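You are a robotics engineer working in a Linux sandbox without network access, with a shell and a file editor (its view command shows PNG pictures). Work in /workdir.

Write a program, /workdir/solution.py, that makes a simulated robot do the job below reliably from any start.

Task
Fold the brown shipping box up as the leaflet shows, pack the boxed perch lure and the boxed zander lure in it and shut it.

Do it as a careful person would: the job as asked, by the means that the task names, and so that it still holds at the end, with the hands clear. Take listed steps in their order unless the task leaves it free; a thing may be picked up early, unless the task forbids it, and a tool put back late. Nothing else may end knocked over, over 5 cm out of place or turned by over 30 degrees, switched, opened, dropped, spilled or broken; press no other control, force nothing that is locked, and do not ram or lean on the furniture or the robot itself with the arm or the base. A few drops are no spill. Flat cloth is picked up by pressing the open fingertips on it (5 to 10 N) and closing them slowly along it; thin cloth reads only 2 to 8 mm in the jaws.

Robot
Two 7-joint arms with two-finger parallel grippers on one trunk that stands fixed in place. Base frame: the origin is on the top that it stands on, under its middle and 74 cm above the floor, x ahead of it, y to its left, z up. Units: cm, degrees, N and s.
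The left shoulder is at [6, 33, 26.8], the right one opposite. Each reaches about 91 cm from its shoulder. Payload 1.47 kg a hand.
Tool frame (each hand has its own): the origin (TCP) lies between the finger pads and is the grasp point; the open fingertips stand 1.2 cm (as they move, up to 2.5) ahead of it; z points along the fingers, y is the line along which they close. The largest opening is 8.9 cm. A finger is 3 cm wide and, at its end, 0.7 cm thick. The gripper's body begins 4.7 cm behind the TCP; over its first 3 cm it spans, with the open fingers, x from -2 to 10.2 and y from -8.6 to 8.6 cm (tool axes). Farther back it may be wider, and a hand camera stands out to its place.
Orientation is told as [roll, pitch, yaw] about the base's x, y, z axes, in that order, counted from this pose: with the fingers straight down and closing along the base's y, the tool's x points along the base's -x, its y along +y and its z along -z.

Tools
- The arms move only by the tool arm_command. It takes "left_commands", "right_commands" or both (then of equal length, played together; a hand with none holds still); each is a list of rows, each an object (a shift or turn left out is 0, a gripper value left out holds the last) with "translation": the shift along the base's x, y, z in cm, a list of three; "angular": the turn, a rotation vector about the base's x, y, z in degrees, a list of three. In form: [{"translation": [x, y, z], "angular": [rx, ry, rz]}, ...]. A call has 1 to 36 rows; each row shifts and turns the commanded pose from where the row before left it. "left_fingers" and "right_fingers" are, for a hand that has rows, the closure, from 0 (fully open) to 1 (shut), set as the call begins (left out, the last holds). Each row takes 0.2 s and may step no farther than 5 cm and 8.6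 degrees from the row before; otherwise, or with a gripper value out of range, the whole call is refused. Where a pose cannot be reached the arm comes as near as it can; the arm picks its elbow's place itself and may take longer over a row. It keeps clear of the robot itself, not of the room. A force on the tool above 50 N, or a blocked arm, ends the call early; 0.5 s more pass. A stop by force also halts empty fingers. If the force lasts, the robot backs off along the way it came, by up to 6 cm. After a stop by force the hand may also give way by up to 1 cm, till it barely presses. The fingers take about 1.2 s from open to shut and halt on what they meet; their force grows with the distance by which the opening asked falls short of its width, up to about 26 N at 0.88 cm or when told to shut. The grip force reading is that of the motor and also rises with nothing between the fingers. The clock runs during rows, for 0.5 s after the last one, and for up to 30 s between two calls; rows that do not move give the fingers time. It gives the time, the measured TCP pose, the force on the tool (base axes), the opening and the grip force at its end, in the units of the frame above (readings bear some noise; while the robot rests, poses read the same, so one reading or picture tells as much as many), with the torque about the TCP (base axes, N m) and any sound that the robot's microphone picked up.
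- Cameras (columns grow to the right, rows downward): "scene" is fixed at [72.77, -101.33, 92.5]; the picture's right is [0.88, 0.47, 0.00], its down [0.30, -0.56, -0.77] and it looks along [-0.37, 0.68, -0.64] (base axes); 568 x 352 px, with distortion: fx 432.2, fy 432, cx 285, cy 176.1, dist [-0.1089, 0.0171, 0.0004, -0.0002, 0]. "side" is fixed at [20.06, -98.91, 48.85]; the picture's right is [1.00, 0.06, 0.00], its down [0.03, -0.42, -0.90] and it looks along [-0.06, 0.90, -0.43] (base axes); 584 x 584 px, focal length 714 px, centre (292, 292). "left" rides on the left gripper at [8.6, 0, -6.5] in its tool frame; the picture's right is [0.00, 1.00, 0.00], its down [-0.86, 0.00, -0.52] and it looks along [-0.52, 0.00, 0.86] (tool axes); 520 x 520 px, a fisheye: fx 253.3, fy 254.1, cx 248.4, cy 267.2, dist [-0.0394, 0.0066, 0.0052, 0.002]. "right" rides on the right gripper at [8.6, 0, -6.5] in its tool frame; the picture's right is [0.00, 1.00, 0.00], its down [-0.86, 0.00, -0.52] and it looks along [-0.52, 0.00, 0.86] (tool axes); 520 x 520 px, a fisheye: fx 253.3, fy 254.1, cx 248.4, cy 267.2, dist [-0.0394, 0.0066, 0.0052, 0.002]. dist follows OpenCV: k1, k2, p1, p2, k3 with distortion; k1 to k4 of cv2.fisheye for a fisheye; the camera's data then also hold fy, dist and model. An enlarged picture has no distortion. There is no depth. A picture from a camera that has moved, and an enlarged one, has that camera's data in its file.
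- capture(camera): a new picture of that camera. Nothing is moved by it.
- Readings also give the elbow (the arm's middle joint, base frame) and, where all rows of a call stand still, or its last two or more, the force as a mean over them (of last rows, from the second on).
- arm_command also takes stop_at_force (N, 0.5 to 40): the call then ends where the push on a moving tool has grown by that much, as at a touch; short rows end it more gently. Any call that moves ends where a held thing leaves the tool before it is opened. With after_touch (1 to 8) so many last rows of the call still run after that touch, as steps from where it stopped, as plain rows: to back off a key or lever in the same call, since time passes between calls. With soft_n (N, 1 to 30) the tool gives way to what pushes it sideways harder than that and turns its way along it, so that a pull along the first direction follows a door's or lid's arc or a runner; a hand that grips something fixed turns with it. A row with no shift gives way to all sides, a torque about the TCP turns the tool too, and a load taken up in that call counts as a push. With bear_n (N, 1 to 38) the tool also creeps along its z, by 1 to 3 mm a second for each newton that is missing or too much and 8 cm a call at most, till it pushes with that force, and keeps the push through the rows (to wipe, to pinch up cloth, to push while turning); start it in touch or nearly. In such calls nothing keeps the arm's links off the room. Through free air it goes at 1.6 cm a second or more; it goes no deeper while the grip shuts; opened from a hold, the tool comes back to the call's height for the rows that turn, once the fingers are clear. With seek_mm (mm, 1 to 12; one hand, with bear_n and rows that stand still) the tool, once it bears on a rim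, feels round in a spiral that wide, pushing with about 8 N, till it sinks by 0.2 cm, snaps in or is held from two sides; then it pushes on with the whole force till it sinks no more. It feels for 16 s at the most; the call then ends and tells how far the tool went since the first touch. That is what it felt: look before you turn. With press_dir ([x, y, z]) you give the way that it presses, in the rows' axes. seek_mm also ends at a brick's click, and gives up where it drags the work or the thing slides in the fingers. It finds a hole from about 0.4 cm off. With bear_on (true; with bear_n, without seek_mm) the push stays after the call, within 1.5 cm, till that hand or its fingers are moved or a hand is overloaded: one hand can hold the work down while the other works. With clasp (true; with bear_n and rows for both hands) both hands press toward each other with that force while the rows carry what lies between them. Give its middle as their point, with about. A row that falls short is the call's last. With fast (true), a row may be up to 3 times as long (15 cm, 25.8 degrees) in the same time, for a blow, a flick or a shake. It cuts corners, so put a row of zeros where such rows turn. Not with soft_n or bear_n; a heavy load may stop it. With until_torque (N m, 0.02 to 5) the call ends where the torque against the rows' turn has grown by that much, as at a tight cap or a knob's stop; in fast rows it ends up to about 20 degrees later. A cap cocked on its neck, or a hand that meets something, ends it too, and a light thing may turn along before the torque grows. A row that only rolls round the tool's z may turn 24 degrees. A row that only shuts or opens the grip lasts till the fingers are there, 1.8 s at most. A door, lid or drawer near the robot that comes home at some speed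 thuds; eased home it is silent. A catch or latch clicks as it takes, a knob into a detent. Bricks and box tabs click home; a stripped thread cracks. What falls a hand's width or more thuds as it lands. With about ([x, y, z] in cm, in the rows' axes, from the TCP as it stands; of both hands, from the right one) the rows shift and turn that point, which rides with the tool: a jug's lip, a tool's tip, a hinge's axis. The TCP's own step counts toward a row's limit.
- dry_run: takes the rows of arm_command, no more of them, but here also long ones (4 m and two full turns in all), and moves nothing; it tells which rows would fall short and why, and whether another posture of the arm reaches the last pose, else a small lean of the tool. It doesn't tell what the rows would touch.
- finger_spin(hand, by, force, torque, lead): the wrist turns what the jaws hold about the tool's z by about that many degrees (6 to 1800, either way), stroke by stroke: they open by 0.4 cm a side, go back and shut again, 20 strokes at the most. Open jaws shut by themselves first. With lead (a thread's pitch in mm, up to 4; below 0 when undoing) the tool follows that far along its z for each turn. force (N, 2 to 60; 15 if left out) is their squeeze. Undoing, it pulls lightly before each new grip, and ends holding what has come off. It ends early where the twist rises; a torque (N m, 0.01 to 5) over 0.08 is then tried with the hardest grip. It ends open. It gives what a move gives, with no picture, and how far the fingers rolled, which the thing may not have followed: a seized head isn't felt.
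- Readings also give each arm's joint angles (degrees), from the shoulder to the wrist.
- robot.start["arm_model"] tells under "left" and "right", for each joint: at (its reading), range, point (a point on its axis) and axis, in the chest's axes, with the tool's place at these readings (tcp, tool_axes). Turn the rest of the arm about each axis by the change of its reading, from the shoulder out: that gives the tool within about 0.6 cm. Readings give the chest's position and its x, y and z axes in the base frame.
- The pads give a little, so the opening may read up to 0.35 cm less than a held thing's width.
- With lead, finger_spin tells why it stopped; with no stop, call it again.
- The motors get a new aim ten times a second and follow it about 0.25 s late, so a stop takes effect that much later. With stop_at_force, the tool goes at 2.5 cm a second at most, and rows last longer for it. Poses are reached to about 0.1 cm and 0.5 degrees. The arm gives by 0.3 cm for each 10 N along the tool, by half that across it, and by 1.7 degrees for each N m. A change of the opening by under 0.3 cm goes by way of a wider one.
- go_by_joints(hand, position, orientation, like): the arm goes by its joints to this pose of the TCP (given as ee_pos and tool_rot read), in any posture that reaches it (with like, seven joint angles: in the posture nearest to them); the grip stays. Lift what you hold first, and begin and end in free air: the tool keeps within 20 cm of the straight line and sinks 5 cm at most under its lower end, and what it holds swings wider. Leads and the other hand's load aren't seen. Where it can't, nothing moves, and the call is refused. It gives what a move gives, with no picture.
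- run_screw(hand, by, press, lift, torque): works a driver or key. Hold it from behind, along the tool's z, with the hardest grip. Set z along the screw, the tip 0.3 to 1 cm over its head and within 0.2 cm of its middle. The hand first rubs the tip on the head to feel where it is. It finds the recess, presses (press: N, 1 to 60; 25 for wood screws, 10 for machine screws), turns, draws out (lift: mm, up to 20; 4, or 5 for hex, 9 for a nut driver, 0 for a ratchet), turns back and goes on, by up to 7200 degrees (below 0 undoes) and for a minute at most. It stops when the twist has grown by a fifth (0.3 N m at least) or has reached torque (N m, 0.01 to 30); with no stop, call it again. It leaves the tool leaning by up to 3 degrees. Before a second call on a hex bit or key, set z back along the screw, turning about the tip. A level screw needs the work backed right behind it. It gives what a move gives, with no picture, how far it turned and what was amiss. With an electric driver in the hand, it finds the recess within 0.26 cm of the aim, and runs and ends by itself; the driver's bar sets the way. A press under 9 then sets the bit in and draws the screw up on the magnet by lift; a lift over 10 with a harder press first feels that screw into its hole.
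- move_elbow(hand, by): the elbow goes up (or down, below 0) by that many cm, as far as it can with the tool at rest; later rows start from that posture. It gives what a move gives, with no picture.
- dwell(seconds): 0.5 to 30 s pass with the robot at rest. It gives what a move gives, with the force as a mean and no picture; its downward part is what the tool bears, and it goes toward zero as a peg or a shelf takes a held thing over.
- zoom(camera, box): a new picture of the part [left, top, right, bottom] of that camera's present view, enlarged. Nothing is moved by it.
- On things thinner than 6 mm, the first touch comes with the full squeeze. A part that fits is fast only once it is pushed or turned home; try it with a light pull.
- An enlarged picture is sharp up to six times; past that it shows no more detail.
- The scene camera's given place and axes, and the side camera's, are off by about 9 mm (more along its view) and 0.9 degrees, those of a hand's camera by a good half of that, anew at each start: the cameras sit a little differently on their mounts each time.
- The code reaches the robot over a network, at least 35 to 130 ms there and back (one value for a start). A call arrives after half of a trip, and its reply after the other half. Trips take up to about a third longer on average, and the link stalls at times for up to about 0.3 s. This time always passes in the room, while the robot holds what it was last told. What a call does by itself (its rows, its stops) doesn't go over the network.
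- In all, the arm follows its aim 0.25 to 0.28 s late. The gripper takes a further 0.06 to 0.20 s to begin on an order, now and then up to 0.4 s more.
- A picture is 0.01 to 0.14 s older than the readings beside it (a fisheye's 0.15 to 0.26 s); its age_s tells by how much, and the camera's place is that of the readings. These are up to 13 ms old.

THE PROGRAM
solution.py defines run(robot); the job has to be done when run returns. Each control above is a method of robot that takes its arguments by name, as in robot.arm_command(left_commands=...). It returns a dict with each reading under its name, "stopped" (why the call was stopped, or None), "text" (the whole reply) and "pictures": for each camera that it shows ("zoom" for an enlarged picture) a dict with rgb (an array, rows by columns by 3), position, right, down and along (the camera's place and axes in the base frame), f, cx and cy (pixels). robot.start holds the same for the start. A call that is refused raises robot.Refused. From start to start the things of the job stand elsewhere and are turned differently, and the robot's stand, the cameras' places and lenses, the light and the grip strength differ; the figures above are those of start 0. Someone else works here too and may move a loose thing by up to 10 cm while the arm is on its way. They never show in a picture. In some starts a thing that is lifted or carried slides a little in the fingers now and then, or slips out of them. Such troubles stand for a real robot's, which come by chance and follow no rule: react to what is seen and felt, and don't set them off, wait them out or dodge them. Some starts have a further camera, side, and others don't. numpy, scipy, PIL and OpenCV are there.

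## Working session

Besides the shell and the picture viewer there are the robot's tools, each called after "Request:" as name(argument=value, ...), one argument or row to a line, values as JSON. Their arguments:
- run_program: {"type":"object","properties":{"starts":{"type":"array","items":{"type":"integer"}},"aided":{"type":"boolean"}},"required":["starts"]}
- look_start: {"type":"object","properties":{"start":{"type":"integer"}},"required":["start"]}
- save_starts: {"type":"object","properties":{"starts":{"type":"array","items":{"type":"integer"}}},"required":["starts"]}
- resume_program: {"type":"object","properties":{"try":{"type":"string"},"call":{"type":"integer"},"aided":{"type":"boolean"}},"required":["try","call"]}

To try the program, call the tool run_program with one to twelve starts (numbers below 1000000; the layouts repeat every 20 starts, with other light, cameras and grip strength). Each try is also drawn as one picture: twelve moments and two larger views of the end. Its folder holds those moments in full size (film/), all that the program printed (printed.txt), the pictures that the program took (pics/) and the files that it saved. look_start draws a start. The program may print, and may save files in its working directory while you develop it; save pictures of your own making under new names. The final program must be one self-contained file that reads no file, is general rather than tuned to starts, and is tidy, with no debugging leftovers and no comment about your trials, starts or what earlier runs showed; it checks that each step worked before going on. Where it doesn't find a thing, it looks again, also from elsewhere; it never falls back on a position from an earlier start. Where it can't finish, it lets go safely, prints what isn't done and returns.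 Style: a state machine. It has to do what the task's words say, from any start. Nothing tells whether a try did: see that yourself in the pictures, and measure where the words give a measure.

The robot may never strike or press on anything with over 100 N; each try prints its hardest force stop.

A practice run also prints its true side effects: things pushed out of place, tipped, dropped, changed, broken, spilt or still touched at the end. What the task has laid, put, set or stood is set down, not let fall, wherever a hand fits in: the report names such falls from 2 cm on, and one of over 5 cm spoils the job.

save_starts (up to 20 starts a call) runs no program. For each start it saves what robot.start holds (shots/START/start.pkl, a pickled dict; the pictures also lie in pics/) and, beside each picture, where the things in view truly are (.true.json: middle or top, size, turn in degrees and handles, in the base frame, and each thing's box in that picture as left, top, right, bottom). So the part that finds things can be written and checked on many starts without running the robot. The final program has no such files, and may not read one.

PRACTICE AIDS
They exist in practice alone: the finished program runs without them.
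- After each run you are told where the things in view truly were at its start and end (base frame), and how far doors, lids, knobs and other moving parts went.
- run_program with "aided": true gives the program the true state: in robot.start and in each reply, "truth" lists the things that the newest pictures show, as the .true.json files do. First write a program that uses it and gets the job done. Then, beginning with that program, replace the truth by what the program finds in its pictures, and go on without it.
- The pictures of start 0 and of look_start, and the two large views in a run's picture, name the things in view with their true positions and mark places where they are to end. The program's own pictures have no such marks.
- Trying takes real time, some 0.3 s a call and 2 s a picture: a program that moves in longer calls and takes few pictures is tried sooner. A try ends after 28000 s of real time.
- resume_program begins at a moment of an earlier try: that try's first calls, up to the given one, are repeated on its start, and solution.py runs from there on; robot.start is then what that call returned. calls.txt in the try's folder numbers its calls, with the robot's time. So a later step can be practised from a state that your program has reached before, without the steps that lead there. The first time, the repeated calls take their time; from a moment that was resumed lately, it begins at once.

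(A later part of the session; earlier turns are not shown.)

```bash
cd /workdir; wc -l dev/src/*.py; ls runs | tail -20
```

```text
  139 dev/src/a_geometry.py
  240 dev/src/b_arm.py
   86 dev/src/c_room.py
  115 dev/src/d_things.py
  267 dev/src/e_sight.py
   50 dev/src/f_survey.py
  309 dev/src/g_recipes.py
  273 dev/src/h_planner.py
  303 dev/src/i_job.py
 1782 total
046_start5
047_start15
048_start15
049_start0
049_start10
049_start15
049_start5
050_start0
050_start10
050_start5
051_start15
052_start15
053_start0
053_start10
053_start15
053_start5
054_start0
054_start15
054_start17
054_start9
```

```bash
cd /workdir/dev/src; cat a*.py b*.py
```

```text
"""Folds the brown shipping box, packs the perch and the zander lure and shuts the lid.

Lengths are in cm, angles in degrees, forces in N; a pose is a 4 x 4 matrix.
The box's own axes: x to its right side, y to its back wall, z up, from the middle of its floor.
"""
import itertools
import math
from collections import Counter
from contextlib import suppress
from dataclasses import dataclass, field, replace
from functools import partial

import cv2
import numpy as np
from scipy import ndimage, sparse
from scipy.sparse.csgraph import dijkstra
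from scipy.spatial import cKDTree
from scipy.spatial.transform import Rotation

X, Y, Z = np.eye(3)


class Setback(Exception):
    """A step did not go as planned; the job looks again and carries on from what it sees."""


class OutOfReach(Setback):
    """The robot would not take one of these hands where it was sent."""

    def __init__(self, hands):
        super().__init__(f'the {" or ".join(hands)} hand cannot go there')
        self.hands = list(hands)


class Stuck(Exception):
    """The job cannot be finished."""


# ---------------------------------------------------------------- geometry

def vec(*values):
    return np.array(values, float)


def dot(a, b):
    return np.einsum('...i,...i', a, b)


def length(a):
    return np.sqrt(dot(a, a))


def unit(a):
    return a / (length(a)[..., None] + 1e-12)


def cos_sin(angle):
    return np.cos(np.radians(angle)), np.sin(np.radians(angle))


def wrap(angle):
    return (angle + 180) % 360 - 180


def shift(offset):
    pose = np.tile(np.eye(4), np.shape(offset)[:-1] + (1, 1))
    pose[..., :3, 3] = offset
    return pose


def turn(axis, angle, about=None):
    """The turn(s) by `angle` round a unit axis through `about`."""
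    c, s = (np.asarray(v)[..., None, None] for v in cos_sin(angle))
    k = np.zeros((4, 4))
    k[:3, :3] = np.cross(np.eye(3), axis)
    pose = np.eye(4) + s * k + (1 - c) * (k @ k)
    return pose if about is None else shift(about) @ pose @ shift(-about)


def placed(place):
    """The pose(s) of something that lies on the table at (x, y, yaw)."""
    place = np.asarray(place, float)
    return shift(place * (1, 1, 0)) @ turn(Z, place[..., 2])


def apply(pose, points):
    return points @ np.swapaxes(pose[..., :3, :3], -1, -2) + pose[..., None, :3, 3]


def position(pose):
    return pose[..., :3, 3]


def motion(start, end):
    """The shift and the rotation vector that lead from one pose to another."""
    spin = Rotation.from_matrix(end[..., :3, :3] @ np.swapaxes(start[..., :3, :3], -1, -2))
    return position(end) - position(start), spin.as_rotvec(degrees=True)


def moved(pose, offset, spin):
    result = shift(position(pose) + offset)
    result[..., :3, :3] = Rotation.from_rotvec(spin, degrees=True).as_matrix() @ pose[..., :3, :3]
    return result


def strides(start, end, step, angle):
    """How many moves of at most `step` and `angle` it takes from some poses to others."""
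    offset, spin = motion(start, end)
    return max(1, math.ceil(max(length(offset).max() / step, length(spin).max() / angle) - 1e-6))


def filled_in(way, step, angle):
    result = [way[0]]
    for start, end in zip(way, way[1:]):
        (offset, spin), n = motion(start, end), strides(start, end, step, angle)
        result += [moved(start, offset * i / n, spin * i / n) for i in range(1, n + 1)]
    return np.array(result)


def thinned(way, step, angle):
    result = [way[0]]
    for poses in way[1:-1]:
        if strides(result[-1], poses, step, angle) > 1:
            result.append(poses)
    return np.array(result + [way[-1]])


def side_by_side(ways):
    """Several ways as one list of moments; a way that is shorter stays at its end."""
    return [np.array([way[min(i, len(way) - 1)] for way in ways]) for i in range(max(map(len, ways)))]


def block(xs, ys, zs):
    return vec(*itertools.product(xs, ys, zs))


def segment_distance(points, start, end):
    along = np.clip(dot(points - start, end - start) / dot(end - start, end - start), 0, 1)
    return length(points - start - along[..., None] * (end - start))
# ---------------------------------------------------------------- the robot's shape and reach

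SIDE = {'left': 1, 'right': -1}
OTHER = {'left': 'right', 'right': 'left'}
SHOULDER = {hand: vec(6, 33 * side, 26.8) for hand, side in SIDE.items()}
LINKS = vec((0, 0, 0), (0, 0, 29.3), (5.25, 0, 0), (-7.75, 0, 34.25), (0, 0, 0), (-7.6, 0, 9.7), (0, 0, 15))
LOWEST_JOINTS = vec(-170, -110, -170, 55, -170, -90, -170)
HIGHEST_JOINTS = vec(170, 110, 170, 166, 170, 150, 170)
FINGERS_DOWN = np.diag([-1., 1, -1, 1])
WIDEST = 8.9
PAD = 1.55

# Balls that cover the left arm, whose mirror image is the right: (frame, x, y, z, radius).
# Frames 0 to 6 ride on the joints, 7 is the tool.
BALLS = vec((1, 0, 0, 0, 6.5), (1, 0, -8, 0, 5.2), (1, 0, -8, 10, 4.8), (1, 0, 0, 14, 5.8), (1, 0, 0, 26, 5.5),
            (3, 0, 6, 0, 5.2), (3, 0, -0.5, 0, 5.2), (3, -6.5, 6.5, 8, 4.6), (3, -7.7, 0, 13, 5.5),
            (4, 0, 0, -11, 5.5), (4, 0, 3, 0, 4.5), (4, 0, -3, 0, 4.5), (5, -7.6, 0, 0, 4.5), (5, -7.6, 0, 6, 4.2),
            (7, 0, 0, -15, 4), (7, 0, 2, -11, 3.4), (7, 0, -2, -11, 3.4), (7, 0, 3, -6, 2.8), (7, 0, -3, -6, 2.8),
            (7, -4.4, 0, -10.1, 2.2), (7, 9.2, 0, -8.3, 2.4), (7, 0, 0, -2.5, 2.2), (7, 0, 0, 0.8, 1.7))
BALL_FRAME, RADIUS = BALLS[:, 0].astype(int), BALLS[:, 4]
UPPER_ARM, LOWER_ARM, WRIST_AND_HAND, HAND = slice(0, 5), slice(5, None), slice(10, None), slice(14, None)

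# The parts of the robot that never move: (one end, other end, radius).
STAND = [(vec(0, 0, -5), vec(0, 0, 4), 5), (vec(-10, 0, 10), vec(5, 0, 10), 3.2), (vec(0, 0, 10), vec(0, 0, 120), 2),
         (vec(6, 33, -5), vec(6, 33, 18), 6), (vec(6, -33, -5), vec(6, -33, 18), 6)]


def tip_ahead(opening):
    """How far the fingertips stand ahead of the TCP, from the fingers' linkage."""
    angle = math.acos((opening / 2 - 0.9) / 5.5) - math.atan2(4.204, 3.547)
    return 3.547 * math.sin(angle) + 4.204 * math.cos(angle) - 2.99


def finger(point, out, lean=0, corner=0, tilt=0, opening=0):
    """The tool pose with the fingertips at `point` and the camera toward `out`.

    The hand leans toward `out` by `lean` and is tilted round `out` by `tilt`, which leaves the lower tip at that height;
    `corner` picks the pad's edge that is at the point: -1 away from the camera, 1 toward it.
    """
    pose = np.eye(4)
    pose[:3, :3] = np.column_stack([out, np.cross(-Z, out), -Z])
    tip = vec(corner * PAD, 0, tip_ahead(opening))
    rise = (opening / 2 + 0.68) * abs(cos_sin(tilt)[1])
    return shift(point + rise * Z) @ turn(out, tilt) @ turn(np.cross(Z, out), lean) @ pose @ shift(-tip)


def arm_frames(hand, joints):
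    pose, frames = shift(SHOULDER[hand]), []
    for j, link in enumerate(LINKS):
        pose = pose @ turn(Y if j % 2 else -SIDE[hand] * Z, joints[..., j])
        frames.append(pose)
        pose = pose @ shift(link)
    return np.stack(frames + [pose @ turn(Z, 180)], -3)


def tool_pose(hand, joints):
    return arm_frames(hand, joints)[..., 7, :, :]


def arm_balls(hand, joints):
    frames = arm_frames(hand, joints)[..., BALL_FRAME, :3, :]
    return dot(frames[..., :3], BALLS[:, None, 1:4] * (1, SIDE[hand], 1)) + frames[..., 3]


def joints_for(hand, pose, swivel, wrist, shoulder=-1):
    """The joints for a tool pose, with the elbow swung inboard by `swivel`.

    `wrist` and `shoulder` (1 or -1) pick among the ways to bend these joints; wrist -1 reaches nearer.
    """
    tool_x, tool_z = pose[..., :3, 0], pose[..., :3, 2]
    swivel, wrist, shoulder = (np.asarray(value)[..., None] for value in (swivel, wrist, shoulder))
    flange = position(pose) - 24.7 * tool_z - SHOULDER[hand]
    centre = flange - wrist * 7.6 * unit(flange * (1, 1, 0))
    upper, fore = 29.77, 35.12
    c, s = cos_sin(swivel * SIDE[hand])
    for _ in range(7):
        bend = np.arccos(np.clip((dot(centre, centre) - upper ** 2 - fore ** 2) / (2 * upper * fore), -1, 1))
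        elbow = bend + math.radians(22.91)
        rise = (math.radians(10.16) + np.arctan2(fore * np.sin(bend), upper + fore * np.cos(bend)))[..., None]
        line = unit(centre)
        level = unit(np.cross(Z, line))
        y4 = c * level + s * np.cross(line, level)
        up = np.cross(line, y4)
        z5 = line * np.cos(rise - elbow[..., None]) + up * np.sin(rise - elbow[..., None])
        y6 = wrist * unit(np.cross(z5, tool_z))
        x6 = np.cross(y6, tool_z)
        before, centre = centre, flange + 7.6 * x6
    z3 = line * np.cos(rise) + up * np.sin(rise)
    y2 = shoulder * unit(np.cross(Z, z3))
    sign = -SIDE[hand]
    joints = np.degrees(np.stack([
        sign * np.arctan2(-y2[..., 0], y2[..., 1]), shoulder[..., 0] * np.arccos(np.clip(z3[..., 2], -1, 1)),
        sign * np.arctan2(-dot(y4, np.cross(y2, z3)), dot(y4, y2)), elbow,
        sign * np.arctan2(-dot(y6, np.cross(y4, z5)), dot(y6, y4)), wrist[..., 0] * np.arccos(np.clip(dot(z5, tool_z), -1, 1)),
        sign * np.arctan2(-dot(tool_x, y6), -dot(tool_x, x6))], -1))
    return np.where(length(centre - before)[..., None] < 0.5, joints, 180.)


def postures(hand, pose):
    joints = joints_for(hand, pose, *block((0, 12, 24, 36, 50, 65), (1, -1), (1, -1)).T)
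    return joints[joint_room(joints) > 0]


def follow(hand, joints, poses):
    """The joints along the tool's way when the arm turns them as little as it can, for several first postures."""
    way = []
    for n, pose in enumerate(poses):
        for _ in range(0 if n and np.allclose(pose, poses[n - 1]) else 3):
            frames = arm_frames(hand, joints)
            offset, spin = motion(frames[:, 7], pose)
            axes = np.stack([frames[:, j, :3, 1] if j % 2 else -SIDE[hand] * frames[:, j, :3, 2] for j in range(7)], 1)
            effect = np.concatenate([np.cross(axes, position(frames[:, 7:]) - position(frames[:, :7])), 20 * axes], 2)
            error = np.concatenate([offset, 20 * np.radians(spin)], 1)[..., None]
            change = effect @ np.linalg.solve(effect.transpose(0, 2, 1) @ effect + 0.5 * np.eye(6), error)
            joints = joints + np.degrees(change[..., 0])
        way.append(np.where(length(error[..., 0])[:, None] < 0.6, joints, 180.))
    return np.stack(way, 1)


def joint_room(joints):
    """The room to the nearest joint limit; 3 degrees count as much as 1 cm."""
    return np.minimum(joints - LOWEST_JOINTS, HIGHEST_JOINTS - joints).min(-1) / 3


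def wrist_room(joints):
    """The room to a stretched wrist, where the arm follows a way badly."""
    return (np.abs(joints[..., 5]) - 10) / 3


def ball_gaps(balls, others, mine=slice(None), theirs=slice(None)):
    a, b = balls[..., mine, :], others[..., theirs, :]
    squares = dot(a, a)[..., :, None] + dot(b, b)[..., None, :] - 2 * a @ np.swapaxes(b, -1, -2)
    return np.sqrt(np.abs(squares)) - RADIUS[mine, None] - RADIUS[theirs]


def stand_distance(points):
    return np.min([segment_distance(points, start, end) - radius for start, end, radius in STAND], 0)


def own_room(balls):
    """How clear an arm is of the robot's stand and of itself."""
    stand = (stand_distance(balls[..., LOWER_ARM, :]) - RADIUS[LOWER_ARM]).min(-1)
    return np.minimum(stand, ball_gaps(balls, balls, WRIST_AND_HAND, UPPER_ARM).min((-1, -2))) - 1


def mutual_room(balls, others, together):
    """How clear the arms are of each other. Hands that work `together` have ways laid out to miss each other."""
    gaps = ball_gaps(balls, others) - 1.5
    if together:
        gaps[..., HAND.start - 2:, HAND.start - 2:] = np.inf
    return gaps.min((-1, -2))


# ---------------------------------------------------------------- driving the robot

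class Hands:
    """Sends moves as poses and keeps the latest readings."""

    def __init__(self, robot):
        self.robot = robot
        self.reading = robot.start
        self.heard = ''
        self.aim = {hand: self.pose(hand) for hand in SIDE}

    def pose(self, hand):
        pose = shift(vec(*self.reading[hand + '_ee_pos']))
        pose[:3, :3] = Rotation.from_euler('xyz', self.reading[hand + '_tool_rot'], degrees=True).as_matrix()
        return pose @ FINGERS_DOWN

    def joints(self, hand):
        return vec(*self.reading[hand + '_joint angles'])

    def force(self, hand):
        return vec(*self.reading[hand + '_force'])

    def opening(self, hand):
        return float(np.clip(self.reading[hand + '_opening'], 0, WIDEST))

    def call(self, tool, **arguments):
        try:
            reply = getattr(self.robot, tool)(**arguments)
        except self.robot.Refused as refusal:
            if 'hand' in arguments:
                raise OutOfReach([arguments['hand']]) from None
            raise Setback(f'{tool} was refused: {refusal}') from None
        if 'left_ee_pos' in reply:
            self.reading = reply
        self.heard += str(reply.get('heard') or '')
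        return reply

    @staticmethod
    def rows(way):
        return [{'translation': offset.tolist(), 'angular': spin.tolist()} for offset, spin in zip(*motion(way[:-1], way[1:]))]

    def check_reach(self, ways):
        """Asks the robot whether the hands can go these ways."""
        some = {hand: way[np.linspace(0, len(way) - 1, min(len(way), 36)).astype(int)] for hand, way in ways.items()}
        reply = self.call('dry_run', **{hand + '_commands': self.rows(np.array([self.aim[hand], *way])) for hand, way in some.items()})
        short = [hand for hand in ways if f'{hand} hand would fall short' in reply['text']]
        if short:
            raise OutOfReach(short)

    def move(self, ways, step=3., angle=8., opening=None, rest=0, **options):
        """Plays the hands' lists of poses together. Returns whether a touch that was asked for ended it."""
        moments = filled_in(side_by_side([[self.aim[hand], *way] for hand, way in ways.items()]), step, angle)
        rows = {hand: self.rows(way) + [{'translation': [0, 0, 0]}] * rest for hand, way in zip(ways, moments.swapaxes(0, 1))}
        fingers = {hand + '_fingers': 1 - width / WIDEST for hand, width in (opening or {}).items()}
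        for first in range(0, max(map(len, rows.values())), 36):
            commands = {hand + '_commands': listed[first:first + 36] for hand, listed in rows.items()}
            reply = self.call('arm_command', **commands, **(fingers if first == 0 else {}), **options)
            short = 'out of reach' in reply['text']
            if short or reply['stopped']:
                self.aim.update({hand: self.pose(hand) for hand in ways})
                if short:
                    raise OutOfReach(ways)
                if 'stop_at_force' not in options or 'blocked' in reply['stopped']:
                    raise Setback(reply['stopped'])
                return True
        self.aim.update({hand: self.pose(hand) if 'bear_n' in options else way[-1] for hand, way in ways.items()})
        return False

    def open(self, widths):
        """Sets the fingers of the hands that are not that wide open already."""
        widths = {hand: width for hand, width in widths.items() if abs(width - self.opening(hand)) > 0.3}
        if widths:
            self.move({hand: [self.aim[hand]] for hand in widths}, opening=widths, rest=4)

    def jump(self, hand, joints, pose=None):
        """Goes straight by the joints."""
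        pose = tool_pose(hand, joints) if pose is None else pose
        angles = Rotation.from_matrix((pose @ FINGERS_DOWN)[:3, :3]).as_euler('xyz', degrees=True)
        reply = self.call('go_by_joints', hand=hand, position=position(pose).tolist(),
                          orientation=angles.tolist(), like=joints.tolist())
        self.aim[hand] = self.pose(hand) if reply['stopped'] else pose
        if reply['stopped']:
            raise Setback(reply['stopped'])

    def wait(self, seconds):
        self.call('dwell', seconds=seconds)
        self.aim.update({hand: self.pose(hand) for hand in SIDE if length(self.force(hand)) < 2.5})
```

```bash
cd /workdir/dev/src; cat c*.py d*.py f*.py
```

```text
# ---------------------------------------------------------------- the room and ways through it

MAP_CORNER, MAP_SHAPE = vec(-45, -90), (125, 181)
MAP = np.stack([*np.indices(MAP_SHAPE) + MAP_CORNER[:, None, None], np.zeros(MAP_SHAPE)], -1)
TALL, LOW = 28, 3


def signed_distance(inside):
    """For each map cell, how far it lies outside the marked cells."""
    if not inside.any():
        return np.full(MAP_SHAPE, 100.)
    return np.where(inside, 0.5 - ndimage.distance_transform_edt(inside), ndimage.distance_transform_edt(~inside) - 0.5)


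def cells_at(points):
    cells = np.zeros(MAP_SHAPE, bool)
    cells[tuple(np.clip(np.round(points[:, :2] - MAP_CORNER), 0, np.subtract(MAP_SHAPE, 1)).astype(int).T)] = True
    return cells


def on_map(values, points):
    cells = np.moveaxis(points[..., :2] - MAP_CORNER, -1, 0)
    return ndimage.map_coordinates(values, cells.reshape(2, -1), order=1, mode='nearest').reshape(cells.shape[1:])


class Room:
    """Distances to the table's edge, to walls and shelves, to the tall leaflet and to the low board with the lures."""

    def __init__(self, hands):
        self.off_table = np.full(MAP_SHAPE, -100.)
        self.tall, self.low = signed_distance(MAP[..., 0] > 49), np.full(MAP_SHAPE, 100.)
        self.span = [max(45, np.max(side * arm_balls(hand, hands.joints(hand))[1:, 1] + RADIUS[1:] - 1)) for hand, side in SIDE.items()]
        self.enclose(*self.span)

    def enclose(self, left, right, furniture=False):
        x, y = MAP[..., 0], MAP[..., 1]
        self.walls = signed_distance((y > left) | (y < -right) | (x < -23) | furniture)

    def clearance(self, balls, picking=False):
        balls, radius = balls[..., 1:, :], RADIUS[1:]
        z = balls[..., 2]
        room = np.minimum(on_map(self.walls, balls), np.maximum(on_map(self.tall, balls), z - TALL) - 1.5)
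        low = np.maximum(on_map(self.low, balls), z - LOW) - 0.7
        if picking:
            low[..., -2:] = np.inf
        return (np.minimum(room, low) - radius).min(-1)


def straight_enough(hand, start, end):
    """Whether the robot takes this move by the joints as it is, without a way round of its own."""
    way = position(tool_pose(hand, np.linspace(start, end, 12)))
    return segment_distance(way, way[0], way[-1] + 1e-3).max() < 15 and way[:, 2].min() > min(way[[0, -1], 2]) - 3.5


def route(start, goal, clearance):
    """Joint waypoints from start to goal that keep clear, by two points on the way at most; None if there are none."""
    lacking = np.minimum(clearance(np.array([start, goal])), 0)

    def free(starts, ends):
        (starts, ends), live = np.broadcast_arrays(starts, ends), np.arange(max(len(starts), len(ends)))
        for steps in (1, 5, 30):
            joints = starts[live] + np.linspace(1, 0, steps, endpoint=False)[:, None, None] * (ends - starts)[live]
            nearness = np.clip(1.3 - length(joints[..., None, :] - (start, goal)) / 40, 0, 1)
            live = live[(clearance(joints) > nearness @ lacking - 0.3).all((0, 2))] if len(live) else live
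        return live

    if len(free(start[None], goal[None])):
        return [goal]
    random = np.random.default_rng(0)
    for spread in (8, 16, 25, 35, 50):
        vias = start + random.uniform(0, 1, (200, 1)) * (goal - start) + random.normal(0, spread, (200, 7))
        a, b = (vias[part.ravel()] for part in np.meshgrid(free(start[None], vias), free(goal[None], vias)))
        shortest = np.argsort(length(a - start) + length(b - a) + length(goal - b) + 40 * (a != b).any(1))[:200]
        for n in shortest[free(a[shortest], b[shortest])]:
            return [a[n], b[n], goal][int(np.array_equal(a[n], b[n])):]
    return None


def travel(hands, hand, waypoints, pose):
    legs = [hands.joints(hand), *waypoints]
    while len(legs) > 1:
        if straight_enough(hand, legs[0], legs[1]):
            legs.pop(0)
            hands.jump(hand, legs[0], pose if len(legs) == 1 else None)
        else:
            legs.insert(1, (legs[0] + legs[1]) / 2)
# ---------------------------------------------------------------- the box and the lures

class Shape:
    """Flat convex panels, each given as (parent, outline) and hinged on its outline's first edge."""

    def __init__(self, panels, height, thickness):
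        self.names = list(panels)
        self.parents = [self.names.index(parent or name) for name, (parent, _) in panels.items()]
        self.outlines = [vec(*[(x, y, height) for x, y in outline]) for _, outline in panels.values()]
        self.height, self.thickness = height, thickness
        self.inward = [self.inward_normals(outline) for outline in self.outlines]
        self.rims = [self.spaced(outline, 1.5)[0] for outline in self.outlines]
        marks = [self.edge_marks(i) for i in range(len(panels))]
        self.marks, self.tangents, self.hinged = (np.concatenate(part) for part in zip(*marks))
        self.owner = np.repeat(np.arange(len(panels)), [len(part[0]) for part in marks])

    @staticmethod
    def inward_normals(outline):
        normals = unit(np.cross(Z, np.roll(outline, -1, 0) - outline))
        return normals * np.sign(dot(normals, outline.mean(0) - outline))[:, None]

    @staticmethod
    def spaced(outline, gap, phase=0.):
        """Points along an outline, with the direction and the number of their edge."""
        edges = np.roll(outline, -1, 0) - outline
        counts = np.maximum(np.round(length(edges) / gap), 1).astype(int)
        edge = np.repeat(np.arange(len(outline)), counts)
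        shares = np.concatenate([(np.arange(n) + phase) / n for n in counts])
        return outline[edge] + shares[:, None] * edges[edge], unit(edges)[edge], edge

    def edge_marks(self, i):
        points, tangents, edge = self.spaced(self.outlines[i], 0.8, 0.5)
        keep = np.ones(len(points), bool)
        for child, parent in enumerate(self.parents):
            if parent == i != child:
                keep &= segment_distance(points, *self.outlines[child][:2]) > 0.2
        return points[keep], tangents[keep], (edge[keep] == 0) & (i > 0)

    def frames(self, angles):
        """Each panel's pose, for points given as on the flat blank."""
        frames = [np.eye(4)]
        for i, name in enumerate(self.names[1:], 1):
            fold = turn(np.cross(self.inward[i][0], Z), angles[name], self.outlines[i][0]) if angles.get(name) else np.eye(4)
            frames.append(frames[self.parents[i]] @ fold)
        return np.array(frames)

    def covers(self, i, points, margin=0.):
        return (dot(points[..., None, :] - self.outlines[i], self.inward[i]) > -margin).all(-1)

    def surface(self, angles, gap=2.5):
        """Points spread over all panels, and the panel of each."""
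        points, owners = [], []
        for i, frame in enumerate(self.frames(angles)):
            low, high = self.outlines[i].min(0), self.outlines[i].max(0)
            grid = block(*[np.linspace(low[k] + 0.3, high[k] - 0.3, round((high - low)[k] / gap) + 1) for k in (0, 1)], low[2:])
            points.append(apply(frame, grid[self.covers(i, grid)]))
            owners += [i] * len(points[-1])
        return np.concatenate(points), np.array(owners)


def band(half_width, near, far):
    return [(-half_width, near), (half_width, near), (half_width, far), (-half_width, far)]


def mirrored(outline, across, along=1):
    return [(x * across, y * along) for x, y in outline]


ACROSS = {'right': 1, 'left': -1}
ALONG = {'front': -1, 'back': 1}
BLANK = Shape({
    'floor': (None, band(9.4, -6.65, 6.65)),
    **{f'{side} side': ('floor', mirrored([(9.4, -6.3), (9.4, 6.3), (15.5, 6.3), (15.5, -6.3)], u))
       for side, u in ACROSS.items()},
    **{f'{side} {end} ear': (f'{side} side', mirrored([(9.7, 6.3), (15.4, 6.3), (15.4, 10.8), (14.55, 12.25), (9.7, 12.25)], u, v))
       for side, u in ACROSS.items() for end, v in ALONG.items()},
    'front wall': ('floor', band(9.5, -6.65, -12.75)),
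    'wall top': ('front wall', band(9.1, -12.75, -13.45)),
    'inner wall': ('wall top', [(-9.1, -13.45), (9.1, -13.45), (8.85, -19.45), (-8.85, -19.45)]),
    'back wall': ('floor', band(9.5, 6.65, 12.75)),
    'lid': ('back wall', band(8.97, 12.75, 25.05)),
    'flap': ('lid', [(-8.3, 25.05), (8.3, 25.05), (7.3, 30.3), (-7.3, 30.3)]),
    **{f'{side} wing': ('lid', mirrored([(8.97, 24.3), (8.97, 13.35), (10.2, 13.6), (11.5, 14.6), (12.8, 16.2), (13.7, 17.8),
                                         (14.25, 19.5), (14.25, 22.2)], u)) for side, u in ACROSS.items()},
}, height=0.15, thickness=0.3)

# A lure lies in a clear case on a coloured card; the card is what the cameras see.
CASE = vec(14.5, 4.8, 2)
CARD = Shape({'card': (None, band(7.1, -2.25, 2.25))}, height=0.2, thickness=0)
BOARD = Shape({'board': (None, band(9.5, -13.5, 13.5))}, height=0.5, thickness=1)
BOARD_TOP = 0.9


@dataclass
class Thing:
    """Where a thing lies (x, y, yaw), on what height, and how far its panels are folded."""
    name: str
    shape: Shape
    place: np.ndarray = None
    level: float = 0.
    angles: dict = field(default_factory=dict)

    @property
    def pose(self):
        return shift(self.level * Z) @ placed(self.place)

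    def frames(self):
        return self.pose @ self.shape.frames(self.angles)

    def footprint(self, margin=0.):
        """The map cells under the thing."""
        return ndimage.distance_transform_edt(~cells_at(apply(self.pose, self.shape.surface(self.angles, 0.6)[0]))) <= margin

    def changed(self, place=None, **angles):
        return replace(self, place=self.place if place is None else place, angles={**self.angles, **angles})
# ---------------------------------------------------------------- mapping the table

def disc(radius):
    return cv2.getStructuringElement(cv2.MORPH_ELLIPSE, (2 * radius + 1,) * 2)


def hull(cells):
    result = np.zeros(MAP_SHAPE, np.uint8)
    if cells.any():
        cv2.fillConvexPoly(result, cv2.convexHull(np.argwhere(cells)[:, ::-1].astype(np.int32)), 1)
    return result > 0


def map_table(eyes, pictures, things, walled):
    """The table is the convex patch of its own colour round the robot's feet; the wall at one end looks much like it."""
    bare = ndimage.binary_opening(eyes.evidence('table', pictures, 0) > 0.3, disc(1)) & (walled * MAP[..., 1] < 46)
    feet = segment_distance(MAP, SHOULDER['left'] * (1, 1, 0), SHOULDER['right'] * (1, 1, 0)) < 6
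    labels = ndimage.label(bare | feet | things)[0]
    return hull((labels == labels[feet][0]) & (bare | feet))


def map_leaflet(pictures, free):
    """The leaflet stands on, or hides, the largest patch of cells that the pictures show as covered with print."""
    printed = np.zeros(MAP_SHAPE, bool)
    for picture in pictures:
        lines = cv2.dilate(cv2.morphologyEx(picture.bright, cv2.MORPH_BLACKHAT, disc(3)), disc(2))
        values, shown = picture.at(lines * cv2.erode(picture.clear, disc(4), borderValue=0), MAP)
        printed |= shown & free & (values > 0.17)
    labels, count = ndimage.label(ndimage.binary_dilation(printed, disc(5)))
    sizes = np.bincount(labels[printed], minlength=count + 1)
    return hull(printed & (labels == sizes.argmax()) & (sizes.max() > 60))


def chart(room, eyes, pictures, box, board):
    """Enters the table's edge, the leaflet, the board, the wall and the shelves into the room's maps.

    The board lies at the end of the table that meets the wall. At the other end, shelves stand beside its rear half.
    """
    things, walled = box.footprint(3) | board.footprint(3), np.sign(board.place[1])
    table = map_table(eyes, pictures, things, walled)
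    feet = np.min([length((MAP - shoulder)[..., :2]) for shoulder in SHOULDER.values()], 0) < 11
    room.off_table = signed_distance(table)
    middle = ndimage.binary_erosion(table, disc(2)) & (np.abs(MAP[..., 1]) < 44)
    room.tall = signed_distance(map_leaflet(pictures, middle & ~things & ~feet))
    room.low = signed_distance(board.footprint())
    frontward, outward = walled * MAP[..., 0], -walled * MAP[..., 1]
    end = np.median(np.where(table, outward, 0).max(1)[table.any(1)])
    shelves = (outward > end - 2) & (frontward < frontward[table].max() - 41)
    wall = max(room.span[int(walled < 0)], np.max(-outward[room.low < 0]) + 4.5)
    room.enclose(*(wall, 65)[::int(walled)], shelves)
```

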